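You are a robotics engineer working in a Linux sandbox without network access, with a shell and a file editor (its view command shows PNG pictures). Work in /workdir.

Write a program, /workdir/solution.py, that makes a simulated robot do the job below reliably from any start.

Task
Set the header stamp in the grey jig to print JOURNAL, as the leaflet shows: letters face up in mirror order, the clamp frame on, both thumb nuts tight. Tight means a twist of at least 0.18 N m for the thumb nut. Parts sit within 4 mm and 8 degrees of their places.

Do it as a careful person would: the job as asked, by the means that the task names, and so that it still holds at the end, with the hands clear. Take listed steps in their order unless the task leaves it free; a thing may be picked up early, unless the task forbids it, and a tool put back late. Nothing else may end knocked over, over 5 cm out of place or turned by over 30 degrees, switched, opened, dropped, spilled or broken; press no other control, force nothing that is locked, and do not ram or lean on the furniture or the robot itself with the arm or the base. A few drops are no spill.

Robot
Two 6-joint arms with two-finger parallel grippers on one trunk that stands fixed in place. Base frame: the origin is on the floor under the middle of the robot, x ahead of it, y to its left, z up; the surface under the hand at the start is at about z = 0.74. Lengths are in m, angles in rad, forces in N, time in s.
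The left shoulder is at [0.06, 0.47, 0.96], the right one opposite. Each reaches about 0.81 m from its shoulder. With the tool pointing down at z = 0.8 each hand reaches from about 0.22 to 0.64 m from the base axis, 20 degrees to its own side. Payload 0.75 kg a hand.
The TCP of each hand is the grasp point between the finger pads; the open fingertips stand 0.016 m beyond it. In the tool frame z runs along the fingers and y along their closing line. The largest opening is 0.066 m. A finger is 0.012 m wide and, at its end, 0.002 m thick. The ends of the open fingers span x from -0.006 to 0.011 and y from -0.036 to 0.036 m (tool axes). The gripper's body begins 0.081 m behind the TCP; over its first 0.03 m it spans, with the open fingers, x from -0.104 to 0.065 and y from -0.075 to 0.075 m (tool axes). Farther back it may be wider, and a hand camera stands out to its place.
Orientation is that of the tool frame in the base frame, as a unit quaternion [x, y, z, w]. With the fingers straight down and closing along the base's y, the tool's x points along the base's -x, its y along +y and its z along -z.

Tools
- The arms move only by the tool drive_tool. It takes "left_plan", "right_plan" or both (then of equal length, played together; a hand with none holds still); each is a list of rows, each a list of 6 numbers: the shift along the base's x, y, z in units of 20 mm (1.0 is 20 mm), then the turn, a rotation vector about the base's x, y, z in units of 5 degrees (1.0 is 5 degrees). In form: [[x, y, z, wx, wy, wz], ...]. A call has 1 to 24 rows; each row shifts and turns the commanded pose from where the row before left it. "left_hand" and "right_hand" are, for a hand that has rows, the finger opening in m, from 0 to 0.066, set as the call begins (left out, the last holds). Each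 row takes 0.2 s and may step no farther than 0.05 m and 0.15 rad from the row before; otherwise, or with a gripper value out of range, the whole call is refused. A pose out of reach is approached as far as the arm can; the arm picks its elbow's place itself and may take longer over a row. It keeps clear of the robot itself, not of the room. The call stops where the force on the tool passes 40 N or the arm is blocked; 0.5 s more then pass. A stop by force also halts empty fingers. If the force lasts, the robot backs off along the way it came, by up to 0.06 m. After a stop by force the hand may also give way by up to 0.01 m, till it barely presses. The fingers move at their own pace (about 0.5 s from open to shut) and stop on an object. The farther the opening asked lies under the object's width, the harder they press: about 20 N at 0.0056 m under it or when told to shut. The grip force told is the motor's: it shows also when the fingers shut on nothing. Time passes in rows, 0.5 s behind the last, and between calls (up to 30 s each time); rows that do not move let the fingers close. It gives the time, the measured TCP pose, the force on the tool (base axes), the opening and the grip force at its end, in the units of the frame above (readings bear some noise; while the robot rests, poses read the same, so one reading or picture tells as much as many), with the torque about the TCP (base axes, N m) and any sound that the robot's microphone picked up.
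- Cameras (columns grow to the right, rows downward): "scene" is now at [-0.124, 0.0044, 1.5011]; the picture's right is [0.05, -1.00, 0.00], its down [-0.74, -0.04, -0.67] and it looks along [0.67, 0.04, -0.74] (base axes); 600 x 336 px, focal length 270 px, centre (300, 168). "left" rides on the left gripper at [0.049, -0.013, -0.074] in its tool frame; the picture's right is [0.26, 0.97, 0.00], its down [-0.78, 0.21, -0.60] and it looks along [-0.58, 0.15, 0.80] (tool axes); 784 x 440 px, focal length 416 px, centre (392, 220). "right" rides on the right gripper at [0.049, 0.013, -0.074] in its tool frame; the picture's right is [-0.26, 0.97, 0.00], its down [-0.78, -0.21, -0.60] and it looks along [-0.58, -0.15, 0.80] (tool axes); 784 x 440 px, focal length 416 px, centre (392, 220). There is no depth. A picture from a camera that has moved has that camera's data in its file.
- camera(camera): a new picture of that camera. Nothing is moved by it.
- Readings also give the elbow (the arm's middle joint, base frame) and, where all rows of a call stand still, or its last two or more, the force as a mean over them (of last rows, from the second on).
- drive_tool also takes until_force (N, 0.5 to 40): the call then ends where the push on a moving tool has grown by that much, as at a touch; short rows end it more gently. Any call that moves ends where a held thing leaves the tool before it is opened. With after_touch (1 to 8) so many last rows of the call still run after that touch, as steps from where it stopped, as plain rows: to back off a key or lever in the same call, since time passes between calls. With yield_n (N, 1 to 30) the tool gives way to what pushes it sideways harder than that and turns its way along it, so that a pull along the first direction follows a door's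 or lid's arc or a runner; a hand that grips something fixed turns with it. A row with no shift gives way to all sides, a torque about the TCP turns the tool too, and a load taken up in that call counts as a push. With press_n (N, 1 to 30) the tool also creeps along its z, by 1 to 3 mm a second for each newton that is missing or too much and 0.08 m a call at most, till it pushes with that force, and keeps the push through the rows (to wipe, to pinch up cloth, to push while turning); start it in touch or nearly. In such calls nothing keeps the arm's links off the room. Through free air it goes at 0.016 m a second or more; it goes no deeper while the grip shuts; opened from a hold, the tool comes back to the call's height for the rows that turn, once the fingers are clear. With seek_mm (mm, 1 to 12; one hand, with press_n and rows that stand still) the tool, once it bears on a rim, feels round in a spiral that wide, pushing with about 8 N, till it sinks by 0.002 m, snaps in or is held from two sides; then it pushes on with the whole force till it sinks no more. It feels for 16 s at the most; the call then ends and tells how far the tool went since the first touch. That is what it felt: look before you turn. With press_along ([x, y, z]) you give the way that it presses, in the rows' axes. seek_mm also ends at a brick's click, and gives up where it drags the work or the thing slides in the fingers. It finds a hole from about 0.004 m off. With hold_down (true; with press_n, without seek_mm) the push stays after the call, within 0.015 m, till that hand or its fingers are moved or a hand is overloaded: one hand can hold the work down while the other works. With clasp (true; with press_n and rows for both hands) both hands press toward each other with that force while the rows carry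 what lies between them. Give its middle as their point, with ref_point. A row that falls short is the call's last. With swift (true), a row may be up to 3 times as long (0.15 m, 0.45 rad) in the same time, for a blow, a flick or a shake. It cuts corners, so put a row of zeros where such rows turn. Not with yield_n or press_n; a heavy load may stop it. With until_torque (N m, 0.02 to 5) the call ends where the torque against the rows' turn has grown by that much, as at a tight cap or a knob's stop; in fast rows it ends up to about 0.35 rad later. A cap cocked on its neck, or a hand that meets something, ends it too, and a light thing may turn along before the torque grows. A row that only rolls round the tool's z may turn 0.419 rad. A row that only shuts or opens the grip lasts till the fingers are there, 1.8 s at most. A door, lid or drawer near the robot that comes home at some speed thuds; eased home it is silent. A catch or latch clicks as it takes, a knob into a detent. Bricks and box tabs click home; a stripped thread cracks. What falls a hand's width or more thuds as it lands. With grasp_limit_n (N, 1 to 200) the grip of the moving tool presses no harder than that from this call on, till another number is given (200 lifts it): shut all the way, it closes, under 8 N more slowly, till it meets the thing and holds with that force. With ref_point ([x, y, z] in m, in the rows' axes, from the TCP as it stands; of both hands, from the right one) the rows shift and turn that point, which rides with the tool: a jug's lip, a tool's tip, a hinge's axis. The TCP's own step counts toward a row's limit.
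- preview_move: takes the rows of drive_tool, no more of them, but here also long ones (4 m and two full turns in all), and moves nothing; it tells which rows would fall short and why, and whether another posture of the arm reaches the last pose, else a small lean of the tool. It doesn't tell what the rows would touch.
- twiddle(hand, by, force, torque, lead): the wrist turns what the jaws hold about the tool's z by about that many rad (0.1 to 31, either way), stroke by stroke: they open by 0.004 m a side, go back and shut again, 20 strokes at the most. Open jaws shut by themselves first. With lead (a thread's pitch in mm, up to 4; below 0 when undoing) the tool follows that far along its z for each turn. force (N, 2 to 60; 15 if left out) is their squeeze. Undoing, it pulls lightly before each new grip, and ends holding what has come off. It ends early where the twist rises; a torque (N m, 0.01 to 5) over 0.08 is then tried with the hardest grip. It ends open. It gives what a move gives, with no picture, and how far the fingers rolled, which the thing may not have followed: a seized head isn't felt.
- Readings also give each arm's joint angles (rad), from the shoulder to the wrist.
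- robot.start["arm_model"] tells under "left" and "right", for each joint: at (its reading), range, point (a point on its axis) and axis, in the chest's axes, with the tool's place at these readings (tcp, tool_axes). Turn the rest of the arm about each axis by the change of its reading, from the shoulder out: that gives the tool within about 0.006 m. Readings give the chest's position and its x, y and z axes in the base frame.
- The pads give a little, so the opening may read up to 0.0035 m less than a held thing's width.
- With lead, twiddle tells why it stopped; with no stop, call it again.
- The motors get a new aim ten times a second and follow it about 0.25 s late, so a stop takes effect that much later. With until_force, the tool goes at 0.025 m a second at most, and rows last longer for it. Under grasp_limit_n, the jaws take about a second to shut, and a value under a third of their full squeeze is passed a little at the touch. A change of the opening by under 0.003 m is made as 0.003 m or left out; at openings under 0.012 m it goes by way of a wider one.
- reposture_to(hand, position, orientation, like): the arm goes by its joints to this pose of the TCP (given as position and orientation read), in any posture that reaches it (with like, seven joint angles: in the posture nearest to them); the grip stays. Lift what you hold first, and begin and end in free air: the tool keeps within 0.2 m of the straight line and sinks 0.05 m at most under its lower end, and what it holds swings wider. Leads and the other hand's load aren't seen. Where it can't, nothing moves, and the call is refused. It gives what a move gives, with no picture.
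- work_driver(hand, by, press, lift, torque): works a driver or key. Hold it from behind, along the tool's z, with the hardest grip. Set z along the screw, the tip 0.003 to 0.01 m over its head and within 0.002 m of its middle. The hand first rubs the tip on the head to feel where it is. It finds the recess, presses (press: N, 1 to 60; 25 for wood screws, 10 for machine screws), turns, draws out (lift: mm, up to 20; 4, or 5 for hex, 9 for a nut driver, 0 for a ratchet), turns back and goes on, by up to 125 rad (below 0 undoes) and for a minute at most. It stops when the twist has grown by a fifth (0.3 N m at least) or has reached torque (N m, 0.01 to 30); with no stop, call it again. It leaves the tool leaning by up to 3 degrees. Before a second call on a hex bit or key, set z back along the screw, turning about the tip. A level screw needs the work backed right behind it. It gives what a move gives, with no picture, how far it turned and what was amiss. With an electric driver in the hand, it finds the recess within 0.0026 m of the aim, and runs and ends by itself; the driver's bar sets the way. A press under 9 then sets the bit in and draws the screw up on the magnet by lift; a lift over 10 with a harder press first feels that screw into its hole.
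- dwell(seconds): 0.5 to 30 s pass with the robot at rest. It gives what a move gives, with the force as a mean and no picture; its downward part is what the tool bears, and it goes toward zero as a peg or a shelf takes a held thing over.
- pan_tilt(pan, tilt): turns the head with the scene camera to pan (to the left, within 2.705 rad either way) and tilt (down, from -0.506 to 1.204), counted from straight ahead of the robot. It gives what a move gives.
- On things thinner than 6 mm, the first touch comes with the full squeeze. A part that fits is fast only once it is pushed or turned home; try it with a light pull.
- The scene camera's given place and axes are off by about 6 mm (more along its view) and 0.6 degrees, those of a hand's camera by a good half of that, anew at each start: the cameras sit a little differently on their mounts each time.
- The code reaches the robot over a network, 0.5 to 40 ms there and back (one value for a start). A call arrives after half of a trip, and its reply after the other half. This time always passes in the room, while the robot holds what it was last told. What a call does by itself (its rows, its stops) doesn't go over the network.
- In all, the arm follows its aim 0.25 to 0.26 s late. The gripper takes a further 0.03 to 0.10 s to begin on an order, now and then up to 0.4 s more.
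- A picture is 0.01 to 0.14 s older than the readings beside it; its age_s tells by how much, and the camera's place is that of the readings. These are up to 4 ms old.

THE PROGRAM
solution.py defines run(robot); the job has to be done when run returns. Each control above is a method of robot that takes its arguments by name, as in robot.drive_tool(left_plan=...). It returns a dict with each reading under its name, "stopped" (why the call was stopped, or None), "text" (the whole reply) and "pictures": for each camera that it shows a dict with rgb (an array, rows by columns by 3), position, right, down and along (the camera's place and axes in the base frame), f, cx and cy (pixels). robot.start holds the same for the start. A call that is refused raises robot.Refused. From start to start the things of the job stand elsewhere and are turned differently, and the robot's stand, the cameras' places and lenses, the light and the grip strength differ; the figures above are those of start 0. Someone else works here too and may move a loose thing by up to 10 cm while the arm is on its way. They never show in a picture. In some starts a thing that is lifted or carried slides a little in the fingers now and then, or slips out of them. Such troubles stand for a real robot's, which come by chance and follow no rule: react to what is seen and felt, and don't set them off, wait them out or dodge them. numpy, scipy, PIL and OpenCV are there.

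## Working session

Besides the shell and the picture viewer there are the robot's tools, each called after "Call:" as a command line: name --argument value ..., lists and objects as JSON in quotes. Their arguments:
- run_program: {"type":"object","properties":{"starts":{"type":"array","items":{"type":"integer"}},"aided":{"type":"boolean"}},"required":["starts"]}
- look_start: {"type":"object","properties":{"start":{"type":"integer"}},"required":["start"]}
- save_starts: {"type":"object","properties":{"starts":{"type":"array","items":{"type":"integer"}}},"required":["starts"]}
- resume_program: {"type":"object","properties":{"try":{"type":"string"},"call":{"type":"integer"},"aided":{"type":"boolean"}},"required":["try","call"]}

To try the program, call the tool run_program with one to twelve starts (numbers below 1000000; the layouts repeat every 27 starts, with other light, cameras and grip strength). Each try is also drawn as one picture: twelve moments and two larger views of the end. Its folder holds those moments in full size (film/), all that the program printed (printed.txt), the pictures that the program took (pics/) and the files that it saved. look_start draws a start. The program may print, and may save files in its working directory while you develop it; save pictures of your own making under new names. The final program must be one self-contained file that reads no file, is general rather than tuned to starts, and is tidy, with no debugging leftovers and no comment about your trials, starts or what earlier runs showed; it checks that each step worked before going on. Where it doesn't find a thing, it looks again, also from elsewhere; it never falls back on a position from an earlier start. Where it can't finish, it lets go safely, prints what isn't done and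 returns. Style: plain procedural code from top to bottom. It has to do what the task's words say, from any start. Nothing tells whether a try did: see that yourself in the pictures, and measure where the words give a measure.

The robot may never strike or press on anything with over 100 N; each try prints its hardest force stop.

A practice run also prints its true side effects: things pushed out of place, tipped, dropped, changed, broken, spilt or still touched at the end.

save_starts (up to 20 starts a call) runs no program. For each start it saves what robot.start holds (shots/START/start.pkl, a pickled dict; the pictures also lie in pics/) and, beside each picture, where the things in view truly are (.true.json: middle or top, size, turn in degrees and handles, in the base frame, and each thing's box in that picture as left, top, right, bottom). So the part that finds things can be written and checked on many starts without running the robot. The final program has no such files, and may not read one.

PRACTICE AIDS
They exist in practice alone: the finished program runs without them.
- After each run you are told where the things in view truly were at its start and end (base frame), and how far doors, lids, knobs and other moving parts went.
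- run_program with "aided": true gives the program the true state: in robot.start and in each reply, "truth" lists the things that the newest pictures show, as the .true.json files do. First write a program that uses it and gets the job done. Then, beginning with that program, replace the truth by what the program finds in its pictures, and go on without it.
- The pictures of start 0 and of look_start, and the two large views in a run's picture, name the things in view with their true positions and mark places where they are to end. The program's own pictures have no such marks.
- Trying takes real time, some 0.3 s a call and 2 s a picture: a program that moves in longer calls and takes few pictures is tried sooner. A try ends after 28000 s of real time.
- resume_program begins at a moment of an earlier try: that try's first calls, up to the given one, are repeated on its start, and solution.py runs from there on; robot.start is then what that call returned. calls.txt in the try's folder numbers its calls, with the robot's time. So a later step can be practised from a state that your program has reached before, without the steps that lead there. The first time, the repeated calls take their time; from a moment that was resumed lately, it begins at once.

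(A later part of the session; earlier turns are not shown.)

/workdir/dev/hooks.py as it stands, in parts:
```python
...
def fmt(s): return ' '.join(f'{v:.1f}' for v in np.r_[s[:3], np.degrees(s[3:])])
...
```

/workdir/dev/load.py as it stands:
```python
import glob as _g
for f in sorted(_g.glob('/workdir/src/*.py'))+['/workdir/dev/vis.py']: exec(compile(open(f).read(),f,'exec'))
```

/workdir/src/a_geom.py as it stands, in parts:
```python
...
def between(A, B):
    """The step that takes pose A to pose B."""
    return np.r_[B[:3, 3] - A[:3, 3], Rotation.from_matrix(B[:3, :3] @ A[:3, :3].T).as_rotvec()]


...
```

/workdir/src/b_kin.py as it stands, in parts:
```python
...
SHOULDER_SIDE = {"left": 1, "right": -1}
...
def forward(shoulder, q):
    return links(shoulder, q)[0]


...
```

```bash
cd /workdir && cat dev/base.py dev/e3.py dev/e4.py; head -c 2500 runs/008_start6/calls.txt
```

```text
import numpy as np, cv2, pickle, json
from scipy.spatial.transform import Rotation as Rot
DOWN=Rot.from_quat([0,1,0,0]).as_matrix()
def Rz(a): return Rot.from_euler('z',a,degrees=True).as_matrix()
def Ry(a): return Rot.from_euler('y',a,degrees=True).as_matrix()
def Rx(a): return Rot.from_euler('x',a,degrees=True).as_matrix()
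S={}
LOG=[]
def pose(h):
    r=S['r']; return np.array(r[h+'_position']),Rot.from_quat(r[h+'_orientation']).as_matrix()
def keep(r,tag=''):
    S['r']=r
    LOG.append((tag,{k:(v if k!='pictures' else {c:dict(p) for c,p in v.items()}) for k,v in r.items()}))
    return r
def show(h,tag=''):
    r=S['r'];p,R=pose(h)
    print(tag,'t',r['t'],p,np.round(Rot.from_matrix(R@DOWN.T).as_rotvec(degrees=True),2),'F',r[h+'_ft_force'],'T',r[h+'_wrist_torque'],'gap',r[h+'_finger_gap'],r[h+'_grasp_force'],'stop',r['stopped'],list(r.get('pictures',{})))
def go(robot,h,p,R,step=0.03,extra=0,**kw):
    p0,R0=pose(h)
    d=np.array(p)-p0; w=Rot.from_matrix(R@R0.T).as_rotvec()
    n=int(max(1,np.ceil(np.linalg.norm(d)/step),np.ceil(np.linalg.norm(w)/0.14)))
    row=list(d/n/0.02)+list(np.degrees(w)/n/5)
    rows=[row]*n+[[0]*6]*extra
    while rows:
        keep(robot.drive_tool(**{h+'_plan':rows[:24]},**kw),'go'); rows=rows[24:]
    return S['r']
def pic(robot,c,tag=''):
    r=robot.camera(camera=c); LOG.append(('pic '+tag,dict(r,last=S['r']))); return r
def save():
    pickle.dump(LOG,open('log.pkl','wb'))
import pickle
DOWN=turn(Y,180)
LOG=[]
PLAY=np.array([.004,.018,.010,.004,.007,.004])
def reading(arm,r):
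    arm.tool=pose(np.array(r[arm.name+'_position'])*1000,Rotation.from_quat(r[arm.name+'_orientation']).as_matrix());arm.q=joints(arm,arm.tool);arm.last=r
def send(robot,arm,poses,tag,**kw):
    rows=[];a=arm.command
    for T in poses:
        s=between(a,T);rows.append(list(s[:3]/20)+list(np.degrees(s[3:])/5));a=T
    c0,q0=joints(arm,arm.command),arm.q
    while rows:
        r=robot.drive_tool(**{arm.name+'_plan':rows[:24]},**kw);rows=rows[24:]
    arm.command=a;reading(arm,r);c=joints(arm,a)
    arm.lead=np.clip(arm.lead+(c-c0)-(arm.q-q0),-PLAY,PLAY)
    LOG.append(dict(tag=tag,h=arm.name,c=c,q=arm.q,r=r,n=len(poses)))
    if 'reach' in r['text'] or r['stopped']: print(tag,r['stopped'],[l for l in r['text'].split('\n') if 'reach' in l])
def travel(robot,arm,T,**kw):
    c0=joints(arm,arm.command);c1=joints(arm,T);s=between(arm.command,T)
    if c1[1]>1.17 or abs(c1[5])>2.95: print('skip',np.round(c1,2));return False
    n=int(max(2,np.ceil(norm(s[:3])/30),np.ceil((np.abs(c1-c0)[[0,3,4,5]].sum()+abs((c1-c0)[1:3].sum()))/.13)))
    send(robot,arm,[forward(arm,c0+(c1-c0)*k/n) for k in range(1,n+1)],'travel',**kw);return True
def nudge(robot,arm,T,hold=0):
    dq=joints(arm,T)-arm.q;c=joints(arm,arm.command)
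    want=np.where(np.abs(dq)>np.array([.0005,.0006,.001,.0015,.0015,.003]),np.sign(dq)*PLAY-arm.lead+dq,0)
    send(robot,arm,[forward(arm,c+want)]*(1+hold),'nudge');LOG[-1]['goal']=T
    return between(T,arm.tool)
def snap(robot,arm,tag):
    r=robot.camera(camera=arm.name);LOG.append(dict(tag='pic',what=tag,h=arm.name,pic=r['pictures'][arm.name],tool=arm.tool,q=arm.q,r=arm.last))
def run(robot):
    rng=np.random.default_rng(0);np.set_printoptions(precision=2,suppress=True)
    arms={}
    th=robot.start['truth'];sx,sy=[t for t in th if t['name']=='header stamp block'][0]['centre'][:2];sx*=1000;sy*=1000
    for h,s in SHOULDER_SIDE.items():
        arm=arms[h]=Bag(name=h,shoulder=np.array([60,470*s,960.]),lead=np.zeros(6));reading(arm,robot.start)
        print(arm.q,robot.start[h+'_joint angles'])
        T=pose((300,380*s,980),DOWN)
        r=robot.reposture_to(hand=h,position=list(T[:3,3]/1000),orientation=[0,1,0,0]);reading(arm,r);arm.command=T;print(between(T,arm.tool)*[1,1,1,57,57,57])
        LOG.append(dict(tag='rep',h=h,c=joints(arm,T),q=arm.q,r=r))
    for h,s in SHOULDER_SIDE.items():
        arm=arms[h]
        for p,lx,ly,yaw in [((0,20,850),20,0,90),((0,20,850),20,0,-90),((0,80,840),5,0,90),((0,80,840),5,0,-90),((0,0,830),32,0,90),((0,0,830),32,0,-90),((-40,30,880),10,0,0),((-130,30,930),0,0,0),((-110,130,900),0,0,45),((-10,130,860),0,0,90),((-20,10,850),15,-20,0),((0,50,850),15,0,160),((-150,0,870),0,-20,0)]:
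            T=pose((sx+p[0],sy+s*p[1],p[2]),turn(Y,ly)@turn(X,-s*lx)@turn(Z,-s*yaw)@DOWN)
            if not travel(robot,arm,T): continue
            snap(robot,arm,'stamp')
            if abs(yaw)==90 and p[1] in (20,80):
                for k in range(5):
                    G=moved(T,np.r_[rng.normal(0,2.5,2),-4*k,rng.normal(0,.008,3)])
                    print(h,p,yaw,[np.round(norm(nudge(robot,arm,G,k%2)[:3]),1).item() for i in range(3)])
        ls=[t for t in th if t['name']=='letter block' and (t['centre'][1]*1000-sy)*s>0]
        for t in ls:
            c=np.array(t['centre'])*1000
            for yaw,lean,off in ((-90*s,0,0),(0,25,0)):
                T=pose((c[0],c[1],800 if lean else 805),turn(Z,t['yaw']+90+yaw)@turn(Y,lean)@DOWN)
                if travel(robot,arm,moved(T,[0,0,15])): snap(robot,arm,t)
        for t in [t for t in th if t['name']=='thumb nut' and (t['centre'][1]*1000-sy)*s>0][:1]:
            c=np.array(t['centre'])*1000;az=np.degrees(np.arctan2(c[1]-470*s,c[0]-60))
            for lean in (-30,-15,0):
                if travel(robot,arm,pose((c[0],c[1],820),turn(Z,az)@turn(Y,lean)@DOWN)) and travel(robot,arm,pose((c[0],c[1],780),turn(Z,az)@turn(Y,lean)@DOWN)):
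                    snap(robot,arm,t);travel(robot,arm,moved(arm.command,[0,0,40]))
        travel(robot,arm,pose((300,380*s,980),DOWN))
    pickle.dump(LOG,open('log.pkl','wb'))
import pickle
DOWN=turn(Y,180)
LOG=[]
def reading(arm,r):
    arm.tool=pose(np.array(r[arm.name+'_position'])*1000,Rotation.from_quat(r[arm.name+'_orientation']).as_matrix());arm.last=r
    s=-SHOULDER_SIDE[arm.name];arm.q=np.array(r[arm.name+'_joint angles'])[[0,1,3,4,5,6]]*[s,1,1,s,1,s]
def send(robot,arms,cs,tag,**kw):
    plans={}
    for arm,c in zip(arms,cs):
        rows=[];a=arm.command
        for q in c:
            T=forward(arm,q);s=between(a,T);rows.append(list(s[:3]/20)+list(np.degrees(s[3:])/5));a=T
        arm.command=a;arm.c=c[-1];plans[arm.name+'_plan']=rows
    r=robot.drive_tool(**plans,**kw)
    for arm in arms:
        reading(arm,r);LOG.append(dict(tag=tag,h=arm.name,c=arm.c,q=arm.q,r=r,tool=arm.tool,n=len(c)))
    if 'reach' in r['text'] or r['stopped']: print(tag,r['stopped'],[l for l in r['text'].split('\n') if 'reach' in l])
def step(robot,arms,d,tag,n=1,hold=0):
    send(robot,arms,[[a.c+np.array(d)*1e-3*min(k,n)/n for k in range(1,n+1+hold)] for a in arms],tag)
def rep(robot,arm,c,tag):
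    T=forward(arm,c);s=-SHOULDER_SIDE[arm.name];like=list(np.insert(c*[s,1,1,s,1,s],2,0))
    r=robot.reposture_to(hand=arm.name,position=list(T[:3,3]/1000),orientation=list(Rotation.from_matrix(T[:3,:3]).as_quat()),like=like);reading(arm,r);arm.command=T;arm.c=c
    LOG.append(dict(tag=tag,h=arm.name,c=arm.c,q=arm.q,r=r,tool=arm.tool,n=0))
def run(robot):
    arms=[]
    for h,s in SHOULDER_SIDE.items():
        arm=Bag(name=h,shoulder=np.array([60,470*s,960.]));arms.append(arm)
    rep(robot,arms[0],joints(arms[0],pose((400,280,860),DOWN)),'rep')
    rep(robot,arms[1],joints(arms[1],pose((465,-30,860),turn(X,20)@turn(Z,90)@DOWN)),'rep')
    ill=np.array([0,.5,-1,0,.9,0])
    for k in range(4): step(robot,arms,[0]*6,'zero')
    for n in (1,5):
        for k in range(8): step(robot,arms,ill*90*(-1)**k,'ab%d'%n,n)
    for size,cnt in ((4,24),(-4,36),(12,12),(-12,12)):
        for k in range(cnt): step(robot,arms,ill*size,'ill%d'%size)
    for j,size,cnt in ((1,3,16),(1,-3,22),(1,3,20),(2,3,14),(2,-3,14),(4,2,12),(4,-2,12),(0,1,12),(0,-1,12)):
        for k in range(cnt): step(robot,arms,np.eye(6)[j]*size,'j%d'%j)
    for size,cnt in ((10,10),(-10,10)):
        for k in range(cnt):
            for a in arms: rep(robot,a,a.c+ill*size*1e-3,'rep%d'%size)
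    pickle.dump(LOG,open('log.pkl','wb'))
1 4.4 s drive_tool
2 9.7 s drive_tool
3 15.1 s drive_tool
4 15.8 s drive_tool
5 17.0 s pan_tilt
6 17.0 s camera
7 23.6 s drive_tool
8 28.3 s drive_tool
9 28.3 s camera
10 31.7 s drive_tool
11 31.7 s camera
12 36.3 s drive_tool
13 36.3 s camera
14 42.1 s drive_tool
15 47.4 s drive_tool
16 47.4 s camera
17 52.8 s drive_tool
18 57.0 s drive_tool
19 57.0 s camera
20 61.8 s drive_tool
21 61.8 s camera
22 67.3 s drive_tool
23 72.2 s drive_tool
24 77.6 s drive_tool
25 82.9 s drive_tool
26 83.8 s drive_tool
27 83.8 s camera
28 87.0 s drive_tool
29 87.0 s camera
30 91.8 s drive_tool
31 91.8 s camera
32 97.3 s drive_tool
33 102.6 s drive_tool
34 102.6 s camera
35 108.1 s drive_tool
36 112.3 s drive_tool
37 112.3 s camera
38 117.1 s drive_tool
39 117.1 s camera
40 122.7 s drive_tool
41 128.0 s drive_tool
42 129.1 s drive_tool
43 130.1 s pan_tilt
44 130.1 s camera
45 142.8 s drive_tool
46 147.5 s drive_tool
47 147.5 s camera
48 153.8 s drive_tool
49 158.3 s drive_tool
50 163.6 s drive_tool
51 168.7 s drive_tool
52 168.7 s camera
53 176.1 s drive_tool
54 180.8 s drive_tool
55 186.2 s drive_tool
56 189.5 s drive_tool
57 189.5 s camera
58 198.1 s drive_tool
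59 199.8 s drive_tool
60 199.8 s camera
61 205.6 s drive_tool
62 210.9 s drive_tool
63 216.2 s drive_tool
64 218.9 s drive_tool
65 218.9 s camera
66 224.6 s drive_tool
67 229.5 s drive_tool
68 229.5 s camera
69 237.1 s drive_tool
70 239.2 s drive_tool
71 244.5 s drive_tool
72 249.5 s drive_tool
73 249.5 s camera
74 256.8 s drive_tool
75 261.5 s drive_tool
76 266.9 s drive_tool
77 266.9 s camera
78 271.9 s drive_tool
79 277.3 s drive_tool
80 280.6 s drive_tool
81 280.6 s camera
82 286.0 s drive_tool
83 290.6 s drive_tool
84 290.6 s camera
85 296.1 s drive_tool
86 300.8 s drive_tool
87 306.1 s drive_tool
88 309.3 s drive_tool
89 309.3 s camera
90 314.7 s drive_tool
91 317.6 s drive_tool
92 319.4 s drive_tool
93 319.4 s camera
94 325.8 s drive_tool
95 330.1 s drive_tool
96 330.1 s camera
97 335.8 s drive_tool
98 340.9 s drive_tool
99 346.3 s drive_tool
100 347.2 s drive_tool
101 347.2 s camera
102 352.6 s drive_tool
103 352.6 s camera
104 357.1 s drive_tool
105 362.4 s drive_tool
106 366.3 s drive_tool
107 366.3 s camera
108 372.1 s drive_tool
109 373.6 s drive_tool
110 373.6 s camera
111 379.2 s drive_tool
112 381.9 s drive_tool
113 381.9 s camera
114 387.4 s drive_tool
115 389.5 s drive_tool
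116 394.8 s drive_tool
117 398.1 s drive_tool
118 398.1 s camera
119 404.1 s drive_tool
120 407.2 s drive_tool
121 412.6 s drive_
```

```bash
cd /workdir && cat > /tmp/j1.py <<'E'
exec(open('/workdir/dev/load.py').read())
L=pickle.load(open('runs/007_start15/log.pkl','rb'))
for h in ('left','right'):
    print(h); sh=np.array([60,470*SHOULDER_SIDE[h],960.])
    A=[l for l in L if l['h']==h]
    for a,b in zip(A,A[1:]):
        if h=='right' and not b['tag'].startswith(('j1','j4','j0','ill4','ill12')): continue
        if h=='left' and not b['tag'].startswith(('zero','ab','j1','j2')): continue
        e=between(forward(sh,b['c']),b['tool'])
        print(b['tag'],'dc',np.round((b['c']-a['c'])*1e3).astype(int),'dq',np.round((b['q']-a['q'])*1e3).astype(int),'q-c',np.round((b['q']-b['c'])*1e3).astype(int),fmt(e)[:3].round(1))
E
python3 /tmp/j1.py | sed 's/  */ /g' | head -270
```

```text
left
zero dc [0 0 0 0 0 0] dq [ 0 2 6 0 -10 0] q-c [ 0 8 -1 2 2 2] [-0.5 1. -2.3]
zero dc [0 0 0 0 0 0] dq [0 0 0 0 0 0] q-c [ 0 8 -1 2 2 2] [-0.6 1.1 -2.5]
zero dc [0 0 0 0 0 0] dq [0 0 0 0 0 0] q-c [ 0 8 -1 2 2 2] [-0.7 1.1 -2.6]
zero dc [0 0 0 0 0 0] dq [0 0 0 0 0 0] q-c [ 0 8 -1 2 2 2] [-0.8 1.3 -2.9]
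ab1 dc [ 0 45 -90 0 81 0] dq [ 2 38 -72 -2 73 2] q-c [ 2 1 17 0 -6 4] [-4.8 3.4 -5.1]
ab1 dc [ 0 -45 90 0 -81 0] dq [ -2 -16 68 0 -64 -2] q-c [ 0 30 -5 0 11 2] [ -3. 2.1 -10.4]
ab1 dc [ 0 45 -90 0 81 0] dq [ 2 16 -66 -2 61 2] q-c [ 2 1 19 -2 -9 4] [-4.8 3. -5.2]
ab1 dc [ 0 -45 90 0 -81 0] dq [ -2 -14 63 2 -60 0] q-c [ 0 32 -8 0 12 4] [ -2.7 1.7 -10.4]
ab1 dc [ 0 45 -90 0 81 0] dq [ 2 18 -68 -2 65 0] q-c [ 2 5 14 -2 -4 4] [-4.5 2.7 -5.4]
ab1 dc [ 0 -45 90 0 -81 0] dq [ -2 -20 71 4 -68 -5] q-c [ 0 30 -5 2 9 -1] [ -2.6 1.9 -10.4]
ab1 dc [ 0 45 -90 0 81 0] dq [ 0 16 -66 0 63 0] q-c [ 0 1 19 2 -9 -1] [-4.6 3.1 -5.1]
ab1 dc [ 0 -45 90 0 -81 0] dq [ 0 -12 61 0 -60 -2] q-c [ 0 34 -10 2 12 -3] [ -2.3 1.5 -10.4]
ab5 dc [ 0 45 -90 0 81 0] dq [ 0 19 -72 -2 72 2] q-c [ 0 8 8 0 3 -1] [-3.8 2.5 -5. ]
ab5 dc [ 0 -45 90 0 -81 0] dq [ 0 -21 75 0 -73 0] q-c [ 0 32 -7 0 11 -1] [ -2.8 1.3 -10.8]
ab5 dc [ 0 45 -90 0 81 0] dq [ 0 19 -71 0 69 0] q-c [ 0 6 12 0 -1 -1] [-4.2 2.8 -5.2]
ab5 dc [ 0 -45 90 0 -81 0] dq [ 0 -17 71 0 -69 0] q-c [ 0 34 -7 0 11 -1] [ -3. 1.6 -11.3]
ab5 dc [ 0 45 -90 0 81 0] dq [ 0 17 -73 0 71 0] q-c [ 0 6 10 0 1 -1] [-4.4 2.6 -5.2]
ab5 dc [ 0 -45 90 0 -81 0] dq [ 0 -21 75 0 -75 3] q-c [ 0 30 -5 0 7 2] [ -2.7 1.6 -10.8]
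ab5 dc [ 0 45 -90 0 81 0] dq [ 0 21 -75 0 75 2] q-c [ 0 6 10 0 1 4] [-3.9 2.4 -4.9]
ab5 dc [ 0 -45 90 0 -81 0] dq [ 0 -21 75 0 -71 0] q-c [ 0 30 -5 0 11 4] [ -3.3 1.5 -10.8]
j1 dc [0 3 0 0 0 0] dq [ 0 0 1 0 -2 0] q-c [ 0 29 -6 0 8 -1] [-2.4 1.4 -9.6]
j1 dc [0 3 0 0 0 0] dq [ 0 0 4 0 -5 0] q-c [ 0 26 -2 0 3 -1] [-3. 1.4 -9.4]
j1 dc [0 3 0 0 0 0] dq [ 0 0 7 0 -3 0] q-c [ 0 23 5 0 0 -1] [-3.8 2.4 -9.6]
j1 dc [0 3 0 0 0 0] dq [ 2 0 0 -2 0 5] q-c [ 2 20 5 -2 0 4] [-3.5 2.4 -8.5]
j1 dc [0 3 0 0 0 0] dq [ 0 0 0 2 0 -2] q-c [ 2 17 5 0 0 2] [-3.1 2.6 -7.4]
j1 dc [0 3 0 0 0 0] dq [0 0 0 0 0 0] q-c [ 2 14 5 0 0 2] [-2.9 2.4 -6.2]
j1 dc [0 3 0 0 0 0] dq [0 0 0 0 0 0] q-c [ 2 11 5 0 0 2] [-2.6 2.3 -5.1]
j1 dc [0 3 0 0 0 0] dq [0 0 0 0 0 0] q-c [2 8 5 0 0 2] [-2.4 2.1 -4.1]
j1 dc [0 3 0 0 0 0] dq [0 0 0 0 0 0] q-c [2 5 5 0 0 2] [-2.1 1.9 -3. ]
j1 dc [0 3 0 0 0 0] dq [ 0 1 0 0 -2 2] q-c [ 2 3 5 0 -2 4] [-1.9 1.5 -2.5]
j1 dc [0 3 0 0 0 0] dq [0 2 0 0 3 0] q-c [2 2 5 0 1 4] [-2.7 1.9 -2.2]
j1 dc [0 3 0 0 0 0] dq [0 4 0 0 0 0] q-c [2 3 5 0 1 4] [-2.6 1.8 -2.1]
j1 dc [0 3 0 0 0 0] dq [ 0 0 0 0 -1 0] q-c [2 0 5 0 0 4] [-2.1 1.6 -1.3]
j1 dc [0 3 0 0 0 0] dq [0 7 0 0 3 0] q-c [2 4 5 0 3 4] [-2.8 2.1 -2.9]
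j1 dc [0 3 0 0 0 0] dq [0 1 0 0 0 0] q-c [2 2 5 0 3 4] [-2.5 2.1 -2.2]
j1 dc [0 3 0 0 0 0] dq [ 0 0 0 0 -3 0] q-c [ 2 -1 5 0 0 4] [-1.8 1.7 -1.2]
j1 dc [ 0 -3 0 0 0 0] dq [0 0 0 0 0 0] q-c [2 2 5 0 0 4] [-2.2 1.9 -2.4]
j1 dc [ 0 -3 0 0 0 0] dq [0 0 0 0 0 0] q-c [2 5 5 0 0 4] [-2.6 2.1 -3.5]
j1 dc [ 0 -3 0 0 0 0] dq [0 0 0 0 3 0] q-c [2 8 5 0 3 4] [-3.5 2.7 -4.7]
j1 dc [ 0 -3 0 0 0 0] dq [ 0 0 0 0 0 -4] q-c [ 2 11 5 0 3 0] [-3.6 2.9 -5.8]
j1 dc [ 0 -3 0 0 0 0] dq [ 0 0 0 -2 0 4] q-c [ 2 14 5 -2 3 4] [-4. 2.8 -6.8]
j1 dc [ 0 -3 0 0 0 0] dq [0 0 0 0 0 0] q-c [ 2 17 5 -2 3 4] [-4.3 3. -7.9]
j1 dc [ 0 -3 0 0 0 0] dq [ 0 0 0 0 -2 0] q-c [ 2 20 5 -2 1 4] [-4.2 2.9 -8.9]
j1 dc [ 0 -3 0 0 0 0] dq [0 0 0 0 0 0] q-c [ 2 23 5 -2 1 4] [ -4.4 3.1 -10. ]
j1 dc [ 0 -3 0 0 0 0] dq [0 0 0 0 0 0] q-c [ 2 26 5 -2 1 4] [ -4.6 3.2 -11. ]
j1 dc [ 0 -3 0 0 0 0] dq [ 0 0 0 0 2 -2] q-c [ 2 29 5 -2 3 2] [ -4.9 3.4 -12. ]
j1 dc [ 0 -3 0 0 0 0] dq [ 0 -8 0 2 -5 0] q-c [ 2 24 5 0 -2 2] [ -3.9 2.5 -10.7]
j1 dc [ 0 -3 0 0 0 0] dq [0 0 0 0 3 0] q-c [ 2 27 5 0 1 2] [ -4.7 3.2 -11.4]
j1 dc [ 0 -3 0 0 0 0] dq [0 0 0 0 6 0] q-c [ 2 30 5 0 7 2] [ -5.8 3.5 -12.7]
j1 dc [ 0 -3 0 0 0 0] dq [ 0 -6 0 0 -4 0] q-c [ 2 27 5 0 3 2] [ -4.7 3.2 -11.8]
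j1 dc [ 0 -3 0 0 0 0] dq [0 0 0 0 0 0] q-c [ 2 30 5 0 3 2] [ -4.8 3.3 -12.5]
j1 dc [ 0 -3 0 0 0 0] dq [ 0 -1 -2 0 0 0] q-c [ 2 32 3 0 3 2] [ -5.2 3.4 -13.3]
j1 dc [ 0 -3 0 0 0 0] dq [ 0 -7 0 0 -2 0] q-c [ 2 28 3 0 1 2] [ -4.1 2.6 -11.1]
j1 dc [ 0 -3 0 0 0 0] dq [ 0 -4 2 0 0 0] q-c [ 2 27 5 0 1 2] [ -4.2 2.8 -11.5]
j1 dc [ 0 -3 0 0 0 0] dq [ 0 0 -2 0 4 0] q-c [ 2 30 3 0 5 2] [ -5. 3.2 -12.6]
j1 dc [ 0 -3 0 0 0 0] dq [ 0 -7 0 0 -2 0] q-c [ 2 26 3 0 3 2] [ -4.2 2.8 -11.3]
j1 dc [ 0 -3 0 0 0 0] dq [ 0 -1 0 0 0 0] q-c [ 2 28 3 0 3 2] [ -4.4 3. -11.1]
j1 dc [ 0 -3 0 0 0 0] dq [ 0 -2 0 0 0 0] q-c [ 2 29 3 0 3 2] [ -4.7 3.1 -12.1]
j1 dc [0 3 0 0 0 0] dq [0 0 0 0 0 0] q-c [ 2 26 3 0 3 2] [ -4.3 3. -10.9]
j1 dc [0 3 0 0 0 0] dq [ 0 0 0 0 -2 0] q-c [ 2 23 3 0 1 2] [-3.8 2.6 -9.6]
j1 dc [0 3 0 0 0 0] dq [ 0 0 0 0 -1 0] q-c [ 2 20 3 0 0 2] [-3.2 2.3 -8.7]
j1 dc [0 3 0 0 0 0] dq [ 0 0 0 2 0 -2] q-c [ 2 17 3 2 0 0] [-2.9 2.4 -7.5]
j1 dc [0 3 0 0 0 0] dq [0 0 0 0 0 0] q-c [ 2 14 3 2 0 0] [-2.7 2.3 -6.4]
j1 dc [0 3 0 0 0 0] dq [0 0 0 0 0 0] q-c [ 2 11 3 2 0 0] [-2.4 2.2 -5.2]
j1 dc [0 3 0 0 0 0] dq [0 0 0 0 0 0] q-c [2 8 3 2 0 0] [-2.1 2. -4.2]
j1 dc [0 3 0 0 0 0] dq [0 0 2 0 0 0] q-c [2 5 5 2 0 0] [-2. 1.8 -3. ]
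j1 dc [0 3 0 0 0 0] dq [ 0 0 2 0 -4 0] q-c [ 2 2 7 2 -4 0] [-1.9 1.8 -2.6]
j1 dc [0 3 0 0 0 0] dq [0 3 0 0 7 0] q-c [2 2 7 2 3 0] [-3.1 2.4 -2.8]
j1 dc [0 3 0 0 0 0] dq [0 4 0 0 0 0] q-c [2 3 7 2 3 0] [-2.8 2.2 -2.6]
j1 dc [0 3 0 0 0 0] dq [ 0 1 0 0 -3 0] q-c [2 1 7 2 0 0] [-2.5 2. -2.2]
j1 dc [0 3 0 0 0 0] dq [ 0 9 0 -2 7 0] q-c [2 7 7 0 7 0] [-3.8 2.8 -4. ]
j1 dc [0 3 0 0 0 0] dq [0 2 0 0 0 0] q-c [2 6 7 0 7 0] [-3.7 2.5 -3.6]
j1 dc [0 3 0 0 0 0] dq [ 0 0 0 0 -4 0] q-c [2 3 7 0 3 0] [-3. 2.1 -2.6]
j1 dc [0 3 0 0 0 0] dq [ 0 0 0 0 -3 0] q-c [2 0 7 0 0 0] [-2. 1.9 -1.7]
j1 dc [0 3 0 0 0 0] dq [0 7 0 0 1 0] q-c [2 4 7 0 1 0] [-2.8 2.1 -2.8]
j1 dc [0 3 0 0 0 0] dq [0 0 0 0 0 0] q-c [2 1 7 0 1 0] [-2.6 2. -2.1]
j1 dc [0 3 0 0 0 0] dq [0 2 0 0 0 0] q-c [2 0 7 0 1 0] [-2.3 2.2 -1.2]
j1 dc [0 3 0 0 0 0] dq [ 0 1 0 0 -1 0] q-c [ 2 -2 7 0 0 0] [-1.8 2. -1. ]
j2 dc [0 0 3 0 0 0] dq [0 6 0 0 0 0] q-c [2 4 4 0 0 0] [-1.6 1.7 -2.2]
j2 dc [0 0 3 0 0 0] dq [0 0 0 0 1 0] q-c [2 4 1 0 1 0] [-0.7 1.2 -1.7]
j2 dc [0 0 3 0 0 0] dq [0 0 1 0 2 0] q-c [ 2 4 -1 0 3 0] [-0.8 1.2 -1.6]
j2 dc [0 0 3 0 0 0] dq [0 0 2 0 0 0] q-c [ 2 4 -2 0 3 0] [-0.5 0.8 -1.4]
j2 dc [0 0 3 0 0 0] dq [ 0 0 5 0 -2 0] q-c [2 4 0 0 1 0] [-0.8 1.2 -1.6]
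j2 dc [0 0 3 0 0 0] dq [0 1 2 0 2 0] q-c [ 2 5 -1 0 3 0] [-1. 1.2 -1.9]
j2 dc [0 0 3 0 0 0] dq [0 0 2 0 0 0] q-c [ 2 5 -2 0 3 0] [-0.2 0.7 -1.5]
j2 dc [0 0 3 0 0 0] dq [ 0 0 5 0 -2 0] q-c [2 5 0 0 1 0] [-0.6 1. -1.9]
j2 dc [0 0 3 0 0 0] dq [ 0 0 5 0 -3 0] q-c [ 2 5 2 0 -2 0] [-1.2 1.3 -2.7]
j2 dc [0 0 3 0 0 0] dq [0 0 2 0 5 0] q-c [2 5 1 0 3 0] [-1.6 1.5 -2.4]
j2 dc [0 0 3 0 0 0] dq [ 0 0 5 0 -5 2] q-c [ 2 5 3 0 -2 2] [-1.3 1.3 -3. ]
j2 dc [0 0 3 0 0 0] dq [0 2 2 0 5 2] q-c [2 7 2 0 3 4] [-1.8 1.8 -2.6]
j2 dc [0 0 3 0 0 0] dq [ 0 0 3 0 -5 2] q-c [ 2 7 2 0 -2 6] [-1.4 1.8 -3.1]
j2 dc [0 0 3 0 0 0] dq [0 0 4 0 5 1] q-c [2 7 3 0 3 7] [-2.1 2.3 -2.7]
j2 dc [ 0 0 -3 0 0 0] dq [2 0 0 0 0 2] q-c [4 7 6 0 3 9] [-3. 3. -3.4]
j2 dc [ 0 0 -3 0 0 0] dq [0 0 0 0 0 0] q-c [4 7 9 0 3 9] [-4.1 3.6 -4.1]
j2 dc [ 0 0 -3 0 0 0] dq [ 0 0 -2 0 2 -10] q-c [ 4 7 10 0 5 -1] [-4.8 4.2 -4.5]
j2 dc [ 0 0 -3 0 0 0] dq [ 0 0 -2 -2 0 12] q-c [ 4 7 11 -2 5 11] [-5.5 4. -5. ]
j2 dc [ 0 0 -3 0 0 0] dq [ 0 0 -3 0 0 0] q-c [ 4 7 11 -2 5 11] [-5.2 4.2 -4.9]
j2 dc [ 0 0 -3 0 0 0] dq [ 0 0 -5 2 0 -11] q-c [4 7 9 0 5 0] [-4.7 3.8 -4.6]
j2 dc [ 0 0 -3 0 0 0] dq [ 0 0 -4 -2 0 13] q-c [ 4 7 8 -2 5 13] [-4.5 3.5 -4.5]
j2 dc [ 0 0 -3 0 0 0] dq [0 0 0 0 0 0] q-c [ 4 7 11 -2 5 13] [-5.4 4. -5.2]
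j2 dc [ 0 0 -3 0 0 0] dq [ 0 0 -2 0 -7 -7] q-c [ 4 7 12 -2 -2 6] [-4.5 3.8 -5.4]
j2 dc [ 0 0 -3 0 0 0] dq [ 0 0 -3 2 3 0] q-c [ 4 7 12 0 1 6] [-4.6 4.1 -5.4]
j2 dc [ 0 0 -3 0 0 0] dq [ 0 0 -3 -2 0 3] q-c [ 4 7 12 -2 1 9] [-4.7 3.9 -5.5]
j2 dc [ 0 0 -3 0 0 0] dq [0 0 0 0 0 0] q-c [ 4 7 15 -2 1 9] [-5.6 4.4 -6.1]
j2 dc [ 0 0 -3 0 0 0] dq [ 0 0 -6 0 2 0] q-c [ 4 7 12 -2 3 9] [-5.2 4. -5.6]
j2 dc [ 0 0 -3 0 0 0] dq [ 0 0 -7 0 4 -2] q-c [ 4 7 8 -2 7 7] [-4.8 4. -4.7]
right
ill4 dc [ 0 2 -4 0 4 0] dq [0 0 0 0 0 0] q-c [ 1 44 -6 -3 9 -2] [ -4.4 -3.2 -23.9]
ill4 dc [ 0 2 -4 0 4 0] dq [ 0 -2 2 0 0 0] q-c [ 1 40 0 -3 5 -2] [ -4.4 -3.4 -23.7]
ill4 dc [ 0 2 -4 0 4 0] dq [0 0 0 0 0 0] q-c [ 1 38 4 -3 2 -2] [ -4.5 -3.6 -23.6]
ill4 dc [ 0 2 -4 0 4 0] dq [0 0 0 0 0 0] q-c [ 1 36 8 -3 -2 -2] [ -4.5 -3.8 -23.5]
ill4 dc [ 0 2 -4 0 4 0] dq [0 0 0 0 0 0] q-c [ 1 34 12 -3 -6 -2] [ -4.4 -3.8 -23. ]
ill4 dc [ 0 2 -4 0 4 0] dq [0 0 0 0 7 0] q-c [ 1 32 16 -3 -2 -2] [ -5.4 -4.8 -23.2]
ill4 dc [ 0 2 -4 0 4 0] dq [ 0 0 -2 0 0 0] q-c [ 1 30 18 -3 -6 -2] [ -5.4 -5. -22.9]
ill4 dc [ 0 2 -4 0 4 0] dq [ 0 -2 0 0 0 0] q-c [ 1 26 22 -3 -9 -2] [ -5.2 -4.9 -22.7]
ill4 dc [ 0 2 -4 0 4 0] dq [ 0 0 -10 0 10 0] q-c [ 1 24 16 -3 -3 -2] [ -5.1 -4.5 -19.8]
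ill4 dc [ 0 2 -4 0 4 0] dq [ 0 0 -6 0 3 0] q-c [ 1 22 14 -3 -4 -2] [ -4.7 -3.8 -18. ]
ill4 dc [ 0 2 -4 0 4 0] dq [ 0 2 -3 -3 6 2] q-c [ 1 22 15 -6 -1 0] [ -4.5 -4.6 -17.3]
ill4 dc [ 0 2 -4 0 4 0] dq [ 0 -2 0 0 0 0] q-c [ 1 18 19 -6 -5 0] [ -4.4 -4.6 -17.1]
ill4 dc [ 0 2 -4 0 4 0] dq [ 0 0 -2 0 0 0] q-c [ 1 16 21 -6 -8 0] [ -4.3 -4.7 -16.9]
ill4 dc [ 0 2 -4 0 4 0] dq [ 0 2 -17 0 14 3] q-c [ 1 16 8 -6 2 3] [ -3.4 -3.4 -12.1]
ill4 dc [ 0 2 -4 0 4 0] dq [ 0 0 -4 0 5 0] q-c [ 1 14 8 -6 3 3] [ -3.3 -3.3 -10.9]
ill4 dc [ 0 2 -4 0 4 0] dq [0 0 0 0 0 0] q-c [ 1 12 12 -6 0 3] [ -3.3 -3.4 -10.8]
ill4 dc [ 0 2 -4 0 4 0] dq [0 0 0 0 0 0] q-c [ 1 10 16 -6 -4 3] [ -3.2 -3.5 -10.8]
ill4 dc [ 0 2 -4 0 4 0] dq [0 0 0 0 0 0] q-c [ 1 8 20 -6 -7 3] [ -3.3 -3.6 -10.9]
ill4 dc [ 0 2 -4 0 4 0] dq [0 0 0 0 0 0] q-c [ 1 6 24 -6 -11 3] [ -3.3 -3.7 -10.9]
ill4 dc [ 0 2 -4 0 4 0] dq [ 0 5 -12 5 12 -5] q-c [ 1 9 16 -1 -3 -2] [ -4.2 -3.2 -10.4]
ill4 dc [ 0 2 -4 0 4 0] dq [0 0 0 0 0 0] q-c [ 1 7 20 -1 -6 -2] [ -4.1 -3.2 -10.3]
ill4 dc [ 0 2 -4 0 4 0] dq [0 0 0 0 2 0] q-c [ 1 5 24 -1 -8 -2] [ -4.1 -3.4 -10.2]
ill4 dc [ 0 2 -4 0 4 0] dq [ 0 0 -2 0 0 0] q-c [ 1 3 26 -1 -11 -2] [ -4.1 -3.4 -10.2]
ill4 dc [ 0 2 -4 0 4 0] dq [ 0 9 -17 -2 17 4] q-c [ 1 10 13 -3 2 2] [ -4.1 -3.2 -10.2]
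ill12 dc [ 0 6 -12 0 11 0] dq [0 0 0 0 0 0] q-c [ 1 38 3 -3 3 2] [ -4.4 -4.1 -23.1]
ill12 dc [ 0 6 -12 0 11 0] dq [0 0 0 0 0 0] q-c [ 1 32 15 -3 -8 2] [ -4.6 -4.6 -23. ]
ill12 dc [ 0 6 -12 0 11 0] dq [ 0 0 -9 0 12 0] q-c [ 1 26 18 -3 -7 2] [ -5. -4.9 -20.7]
ill12 dc [ 0 6 -12 0 11 0] dq [ 0 0 -9 0 7 0] q-c [ 1 20 21 -3 -11 2] [ -4.7 -4.5 -18.3]
ill12 dc [ 0 6 -12 0 11 0] dq [ 0 0 -20 -1 24 0] q-c [ 1 14 13 -4 3 2] [ -3.8 -4.2 -12.1]
ill12 dc [ 0 6 -12 0 11 0] dq [ 0 0 -2 0 2 0] q-c [ 1 8 23 -4 -6 2] [ -4. -4.6 -12. ]
ill12 dc [ 0 6 -12 0 11 0] dq [0 0 0 0 0 0] q-c [ 1 2 35 -4 -17 2] [ -4. -5. -11.9]
ill12 dc [ 0 6 -12 0 11 0] dq [ 0 12 -28 3 23 -2] q-c [ 1 8 19 -1 -5 0] [ -4. -3.5 -10.3]
ill12 dc [ 0 6 -12 0 11 0] dq [0 0 0 0 0 0] q-c [ 1 2 31 -1 -16 0] [ -4.1 -3.8 -10.3]
ill12 dc [ 0 6 -12 0 11 0] dq [ 0 7 -19 -2 21 2] q-c [ 1 3 24 -3 -5 2] [-4.1 -4.2 -9.3]
ill12 dc [ 0 6 -12 0 11 0] dq [ 0 15 -32 -1 24 0] q-c [ 1 12 4 -4 8 2] [-3.2 -3. -9.5]
ill12 dc [ 0 6 -12 0 11 0] dq [ 0 0 0 0 -2 0] q-c [ 1 6 16 -4 -5 2] [-2.9 -3.1 -9.5]
j1 dc [0 3 0 0 0 0] dq [ 0 0 4 -4 -5 5] q-c [ 1 39 0 -3 5 2] [ -4.3 -3.6 -22.2]
j1 dc [0 3 0 0 0 0] dq [ 0 -2 1 0 -4 0] q-c [ 1 34 1 -3 1 2] [ -3.9 -3.4 -20.8]
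j1 dc [0 3 0 0 0 0] dq [ 0 0 11 0 -8 0] q-c [ 1 31 12 -3 -7 2] [ -4.1 -4.1 -21.8]
j1 dc [0 3 0 0 0 0] dq [ 0 0 0 -3 3 1] q-c [ 1 28 12 -6 -4 3] [ -4.1 -4.7 -20.3]
j1 dc [0 3 0 0 0 0] dq [0 0 0 0 0 0] q-c [ 1 25 12 -6 -4 3] [ -3.9 -4.5 -18.3]
j1 dc [0 3 0 0 0 0] dq [ 0 0 0 0 -2 0] q-c [ 1 22 12 -6 -6 3] [ -3.3 -4. -16.4]
j1 dc [0 3 0 0 0 0] dq [ 0 0 -2 0 9 0] q-c [ 1 19 10 -6 3 3] [ -4.1 -4.3 -14.2]
j1 dc [0 3 0 0 0 0] dq [ 0 0 -2 0 -2 0] q-c [ 1 16 8 -6 1 3] [ -3.4 -3.8 -12.3]
j1 dc [0 3 0 0 0 0] dq [0 0 0 0 0 0] q-c [ 1 13 8 -6 1 3] [ -3.2 -3.5 -10.5]
j1 dc [0 3 0 0 0 0] dq [ 0 0 0 2 -3 -1] q-c [ 1 10 8 -4 -2 2] [-2.3 -2.9 -8.6]
j1 dc [0 3 0 0 0 0] dq [0 2 0 0 2 0] q-c [ 1 9 8 -4 0 2] [-2.4 -3. -7.9]
j1 dc [0 3 0 0 0 0] dq [0 0 0 0 0 0] q-c [ 1 6 8 -4 0 2] [-2.2 -2.7 -6.2]
j1 dc [0 3 0 0 0 0] dq [0 5 0 0 0 0] q-c [ 1 8 8 -4 0 2] [-2.5 -2.9 -7.4]
j1 dc [0 3 0 0 0 0] dq [0 4 0 0 0 0] q-c [ 1 9 8 -4 0 2] [-2.5 -3. -7.8]
j1 dc [0 3 0 0 0 0] dq [ 0 1 0 -2 0 0] q-c [ 1 7 8 -6 0 2] [-2.4 -2.7 -6.5]
j1 dc [0 3 0 0 0 0] dq [0 5 0 0 0 0] q-c [ 1 9 8 -6 0 2] [-2.5 -2.7 -7.6]
j1 dc [ 0 -3 0 0 0 0] dq [0 0 0 0 1 0] q-c [ 1 12 8 -6 1 2] [-3. -3. -9.6]
j1 dc [ 0 -3 0 0 0 0] dq [0 0 0 0 2 1] q-c [ 1 15 8 -6 3 3] [ -3.5 -3.5 -11.4]
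j1 dc [ 0 -3 0 0 0 0] dq [ 0 0 -1 0 0 0] q-c [ 1 18 7 -6 3 3] [ -3.8 -3.7 -13.1]
j1 dc [ 0 -3 0 0 0 0] dq [0 0 0 2 4 0] q-c [ 1 21 7 -4 7 3] [ -4.6 -4.5 -14.7]
j1 dc [ 0 -3 0 0 0 0] dq [ 0 0 0 1 -4 -3] q-c [ 1 24 7 -3 3 0] [ -4.9 -4.1 -16.6]
j1 dc [ 0 -3 0 0 0 0] dq [0 0 0 0 4 0] q-c [ 1 27 7 -3 7 0] [ -5.6 -4.5 -18.2]
j1 dc [ 0 -3 0 0 0 0] dq [ 0 0 0 0 -4 0] q-c [ 1 30 7 -3 3 0] [ -5.3 -4.3 -19.7]
j1 dc [ 0 -3 0 0 0 0] dq [0 0 0 0 0 0] q-c [ 1 33 7 -3 3 0] [ -5.4 -4.6 -21.4]
j1 dc [ 0 -3 0 0 0 0] dq [0 0 0 0 0 0] q-c [ 1 36 7 -3 3 0] [ -5.7 -4.6 -22.8]
j1 dc [ 0 -3 0 0 0 0] dq [ 0 -1 -2 0 5 0] q-c [ 1 38 5 -3 8 0] [ -5.7 -5.1 -24. ]
j1 dc [ 0 -3 0 0 0 0] dq [ 0 -2 0 0 -5 0] q-c [ 1 39 5 -3 3 0] [ -5.5 -4.7 -24.6]
j1 dc [ 0 -3 0 0 0 0] dq [ 0 -2 2 0 -3 0] q-c [ 1 40 7 -3 0 0] [ -4.7 -4.5 -25.1]
j1 dc [ 0 -3 0 0 0 0] dq [ 0 -1 -2 0 5 5] q-c [ 1 42 5 -3 5 5] [ -5.9 -5.2 -26.6]
j1 dc [ 0 -3 0 0 0 0] dq [ 0 -4 0 0 -4 -2] q-c [ 1 41 5 -3 1 3] [ -5.3 -4.7 -25.7]
j1 dc [ 0 -3 0 0 0 0] dq [0 0 0 0 0 0] q-c [ 1 44 5 -3 1 3] [ -5.4 -4.8 -27.2]
j1 dc [ 0 -3 0 0 0 0] dq [ 0 -9 0 0 0 -1] q-c [ 1 38 5 -3 1 2] [ -4.9 -4.5 -24.5]
j1 dc [ 0 -3 0 0 0 0] dq [0 0 0 0 0 0] q-c [ 1 41 5 -3 1 2] [ -5.1 -4.6 -26. ]
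j1 dc [ 0 -3 0 0 0 0] dq [ 0 -1 0 0 4 0] q-c [ 1 43 5 -3 5 2] [ -5.4 -4.7 -26.4]
j1 dc [ 0 -3 0 0 0 0] dq [ 0 -11 3 0 -5 -2] q-c [ 1 35 8 -3 0 0] [ -4.5 -4.3 -23.4]
j1 dc [ 0 -3 0 0 0 0] dq [0 0 0 0 0 0] q-c [ 1 38 8 -3 0 0] [ -4.6 -4.4 -25. ]
j1 dc [ 0 -3 0 0 0 0] dq [ 0 0 -1 0 5 0] q-c [ 1 41 7 -3 5 0] [ -5.8 -5. -27. ]
j1 dc [ 0 -3 0 0 0 0] dq [ 0 -2 0 0 0 0] q-c [ 1 42 7 -3 5 0] [ -5.9 -5. -26.9]
j1 dc [0 3 0 0 0 0] dq [ 0 -3 1 0 -4 -2] q-c [ 1 36 8 -3 1 -2] [ -4.7 -4.3 -23.7]
j1 dc [0 3 0 0 0 0] dq [ 0 0 0 0 -5 -1] q-c [ 1 33 8 -3 -4 -3] [ -3.9 -3.5 -21.3]
j1 dc [0 3 0 0 0 0] dq [0 0 0 2 2 0] q-c [ 1 30 8 -1 -2 -3] [ -4.1 -3.2 -19.4]
j1 dc [0 3 0 0 0 0] dq [ 0 0 0 -2 2 0] q-c [ 1 27 8 -3 0 -3] [ -3.6 -3.4 -17.7]
j1 dc [0 3 0 0 0 0] dq [ 0 -2 0 0 -4 0] q-c [ 1 22 8 -3 -4 -3] [ -3.3 -3.1 -15.9]
j1 dc [0 3 0 0 0 0] dq [0 0 0 0 4 0] q-c [ 1 19 8 -3 0 -3] [ -3.4 -3.1 -14.1]
j1 dc [0 3 0 0 0 0] dq [0 0 0 0 0 0] q-c [ 1 16 8 -3 0 -3] [ -3.2 -2.9 -12.3]
j1 dc [0 3 0 0 0 0] dq [ 0 0 4 0 -7 -2] q-c [ 1 13 12 -3 -7 -5] [ -2.7 -2.5 -11. ]
j1 dc [0 3 0 0 0 0] dq [ 0 0 -2 -1 5 10] q-c [ 1 10 10 -4 -2 5] [-2.9 -3.1 -9.7]
j1 dc [0 3 0 0 0 0] dq [0 0 0 0 0 0] q-c [ 1 7 10 -4 -2 5] [-2.7 -2.8 -7.9]
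j1 dc [0 3 0 0 0 0] dq [0 4 0 0 0 0] q-c [ 1 8 10 -4 -2 5] [-2.5 -2.8 -7.6]
j1 dc [0 3 0 0 0 0] dq [0 3 0 0 2 0] q-c [ 1 8 10 -4 0 5] [-2.9 -2.9 -8.2]
j1 dc [0 3 0 0 0 0] dq [0 2 0 0 0 0] q-c [ 1 7 10 -4 0 5] [-2.7 -2.8 -6.8]
j1 dc [0 3 0 0 0 0] dq [ 0 7 -2 0 1 0] q-c [ 1 11 8 -4 1 5] [-3.1 -3.2 -9.2]
j1 dc [0 3 0 0 0 0] dq [ 0 0 0 0 -1 0] q-c [ 1 8 8 -4 0 5] [-2.5 -2.6 -7.3]
j1 dc [0 3 0 0 0 0] dq [ 0 2 0 0 -2 0] q-c [ 1 7 8 -4 -2 5] [-2.2 -2.4 -6.1]
j1 dc [0 3 0 0 0 0] dq [0 1 0 0 0 0] q-c [ 1 5 8 -4 -2 5] [-2.2 -2.3 -5.7]
j1 dc [0 3 0 0 0 0] dq [ 0 2 2 0 -4 0] q-c [ 1 4 10 -4 -6 5] [-1.4 -2. -5. ]
j1 dc [0 3 0 0 0 0] dq [0 7 0 1 2 0] q-c [ 1 8 10 -3 -4 5] [-2.7 -2.1 -7.7]
j1 dc [0 3 0 0 0 0] dq [ 0 2 0 2 0 -2] q-c [ 1 7 10 -1 -4 3] [-2.4 -2. -6.6]
j4 dc [0 0 0 0 2 0] dq [0 0 0 0 0 0] q-c [ 1 19 1 -8 3 5] [ -2.4 -3.2 -11.4]
j4 dc [0 0 0 0 2 0] dq [0 0 0 0 0 0] q-c [ 1 19 1 -8 1 5] [ -2.2 -3. -11.4]
j4 dc [0 0 0 0 2 0] dq [0 0 2 0 0 0] q-c [ 1 19 3 -8 -1 5] [ -2. -2.8 -11.4]
j4 dc [0 0 0 0 2 0] dq [0 0 0 0 0 0] q-c [ 1 19 3 -8 -3 5] [ -1.7 -2.6 -11.5]
j4 dc [0 0 0 0 2 0] dq [0 0 0 5 2 0] q-c [ 1 19 3 -3 -3 5] [ -2.2 -2.1 -11.1]
j4 dc [0 0 0 0 2 0] dq [0 0 0 0 0 0] q-c [ 1 19 3 -3 -5 5] [ -2. -1.9 -11.2]
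j4 dc [0 0 0 0 2 0] dq [ 0 0 0 0 12 -3] q-c [ 1 19 3 -3 5 2] [ -3.8 -3. -12.1]
j4 dc [0 0 0 0 2 0] dq [0 0 0 0 0 0] q-c [ 1 19 3 -3 3 2] [ -3.4 -2.7 -11.9]
j4 dc [0 0 0 0 2 0] dq [0 0 0 0 2 0] q-c [ 1 19 3 -3 3 2] [ -3. -2.5 -11.8]
j4 dc [0 0 0 0 2 0] dq [ 0 0 0 0 -2 0] q-c [ 1 19 3 -3 -1 2] [ -2.8 -2.3 -11.8]
j4 dc [0 0 0 0 2 0] dq [ 0 0 0 0 0 -2] q-c [ 1 19 3 -3 -3 0] [ -2.5 -2.1 -11.8]
j4 dc [0 0 0 0 2 0] dq [0 0 0 0 9 0] q-c [ 1 19 3 -3 4 0] [ -3.4 -2.9 -11.8]
j4 dc [ 0 0 0 0 -2 0] dq [ 0 0 -2 0 5 3] q-c [ 1 19 1 -3 11 3] [ -4. -3.4 -11.5]
j4 dc [ 0 0 0 0 -2 0] dq [ 0 0 0 -1 -5 0] q-c [ 1 19 1 -4 8 3] [ -3.6 -3.1 -11.2]
j4 dc [ 0 0 0 0 -2 0] dq [0 0 0 0 0 0] q-c [ 1 19 1 -4 10 3] [ -3.9 -3.2 -11.2]
j4 dc [ 0 0 0 0 -2 0] dq [ 0 0 -1 0 0 0] q-c [ 1 19 0 -4 12 3] [ -4. -3.4 -11.3]
j4 dc [ 0 0 0 0 -2 0] dq [ 0 0 0 -2 -6 0] q-c [ 1 19 0 -6 8 3] [ -3.5 -3.2 -11.6]
j4 dc [ 0 0 0 0 -2 0] dq [0 0 0 0 0 0] q-c [ 1 19 0 -6 10 3] [ -3.7 -3.4 -11.6]
j4 dc [ 0 0 0 0 -2 0] dq [0 2 0 0 0 0] q-c [ 1 21 0 -6 12 3] [ -4. -3.6 -11.7]
j4 dc [ 0 0 0 0 -2 0] dq [ 0 0 0 0 -5 0] q-c [ 1 21 0 -6 9 3] [ -3.2 -3.2 -11.7]
j4 dc [ 0 0 0 0 -2 0] dq [ 0 0 -2 0 0 0] q-c [ 1 21 -2 -6 11 3] [ -3.5 -3.3 -11.6]
j4 dc [ 0 0 0 0 -2 0] dq [0 0 0 0 0 0] q-c [ 1 21 -2 -6 13 3] [ -3.8 -3.6 -11.7]
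j4 dc [ 0 0 0 0 -2 0] dq [ 0 0 0 0 -9 0] q-c [ 1 21 -2 -6 6 3] [ -2.9 -3. -11.5]
j4 dc [ 0 0 0 0 -2 0] dq [0 0 0 0 0 0] q-c [ 1 21 -2 -6 8 3] [ -3.2 -3.2 -11.6]
j0 dc [1 0 0 0 0 0] dq [0 0 2 0 0 0] q-c [ 0 21 0 -6 8 3] [ -2.9 -3.6 -11.6]
j0 dc [1 0 0 0 0 0] dq [ 0 0 -2 0 0 0] q-c [-1 21 -2 -6 8 3] [ -2.5 -4. -11.8]
j0 dc [1 0 0 0 0 0] dq [0 0 0 0 0 0] q-c [-2 21 -2 -6 8 3] [ -2. -4.4 -11.8]
j0 dc [1 0 0 0 0 0] dq [0 0 0 0 0 0] q-c [-3 21 -2 -6 8 3] [ -1.7 -4.6 -11.8]
j0 dc [1 0 0 0 0 0] dq [0 0 0 0 0 0] q-c [-4 21 -2 -6 8 3] [ -1.4 -5. -11.8]
j0 dc [1 0 0 0 0 0] dq [1 0 0 0 0 0] q-c [-4 21 -2 -6 8 3] [ -1.1 -5.1 -11.8]
j0 dc [1 0 0 0 0 0] dq [2 0 0 0 0 2] q-c [-3 21 -2 -6 8 5] [ -1.7 -4.4 -12. ]
j0 dc [1 0 0 0 0 0] dq [2 0 0 0 0 0] q-c [-2 21 -2 -6 8 5] [ -1.5 -4.6 -12. ]
j0 dc [1 0 0 0 0 0] dq [ 0 0 0 0 0 -3] q-c [-3 21 -2 -6 8 2] [ -1.2 -4.9 -12. ]
j0 dc [1 0 0 0 0 0] dq [0 0 0 0 0 0] q-c [-4 21 -2 -6 8 2] [ -0.8 -5.2 -12. ]
j0 dc [1 0 0 0 0 0] dq [1 0 0 0 0 0] q-c [-4 21 -2 -6 8 2] [ -1.3 -4.5 -11.8]
j0 dc [1 0 0 0 0 0] dq [0 0 0 0 0 0] q-c [-5 21 -2 -6 8 2] [ -1.1 -4.7 -11.8]
j0 dc [-1 0 0 0 0 0] dq [0 0 0 2 0 0] q-c [-4 21 -2 -4 8 2] [ -1.6 -4.3 -11.8]
j0 dc [-1 0 0 0 0 0] dq [0 0 0 0 0 0] q-c [-3 21 -2 -4 8 2] [ -2.1 -3.9 -12. ]
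j0 dc [-1 0 0 0 0 0] dq [0 0 0 0 0 0] q-c [-2 21 -2 -4 8 2] [ -2.5 -3.5 -12. ]
j0 dc [-1 0 0 0 0 0] dq [0 0 0 0 0 0] q-c [-1 21 -2 -4 8 2] [ -3. -3.1 -12. ]
j0 dc [-1 0 0 0 0 0] dq [0 0 0 0 0 0] q-c [ 0 21 -2 -4 8 2] [ -3.5 -2.7 -12. ]
j0 dc [-1 0 0 0 0 0] dq [ 0 0 0 0 0 -2] q-c [ 1 21 -2 -4 8 0] [ -3.9 -2.3 -12. ]
j0 dc [-1 0 0 0 0 0] dq [0 0 0 0 0 2] q-c [ 2 21 -2 -4 8 2] [ -4.4 -1.9 -12. ]
j0 dc [-1 0 0 0 0 0] dq [0 0 0 0 0 0] q-c [ 3 21 -2 -4 8 2] [ -4.7 -1.6 -12. ]
j0 dc [-1 0 0 0 0 0] dq [0 0 0 0 0 0] q-c [ 4 21 -2 -4 8 2] [ -4.7 -1.6 -12.2]
j0 dc [-1 0 0 0 0 0] dq [-1 0 2 0 0 0] q-c [ 4 21 0 -4 8 2] [ -4.8 -1.7 -12.2]
j0 dc [-1 0 0 0 0 0] dq [0 0 0 0 0 0] q-c [ 5 21 0 -4 8 2] [ -5.2 -1.4 -12.2]
j0 dc [-1 0 0 0 0 0] dq [-2 0 0 0 0 0] q-c [ 4 21 0 -4 8 2] [ -4.9 -1.6 -12.4]
```

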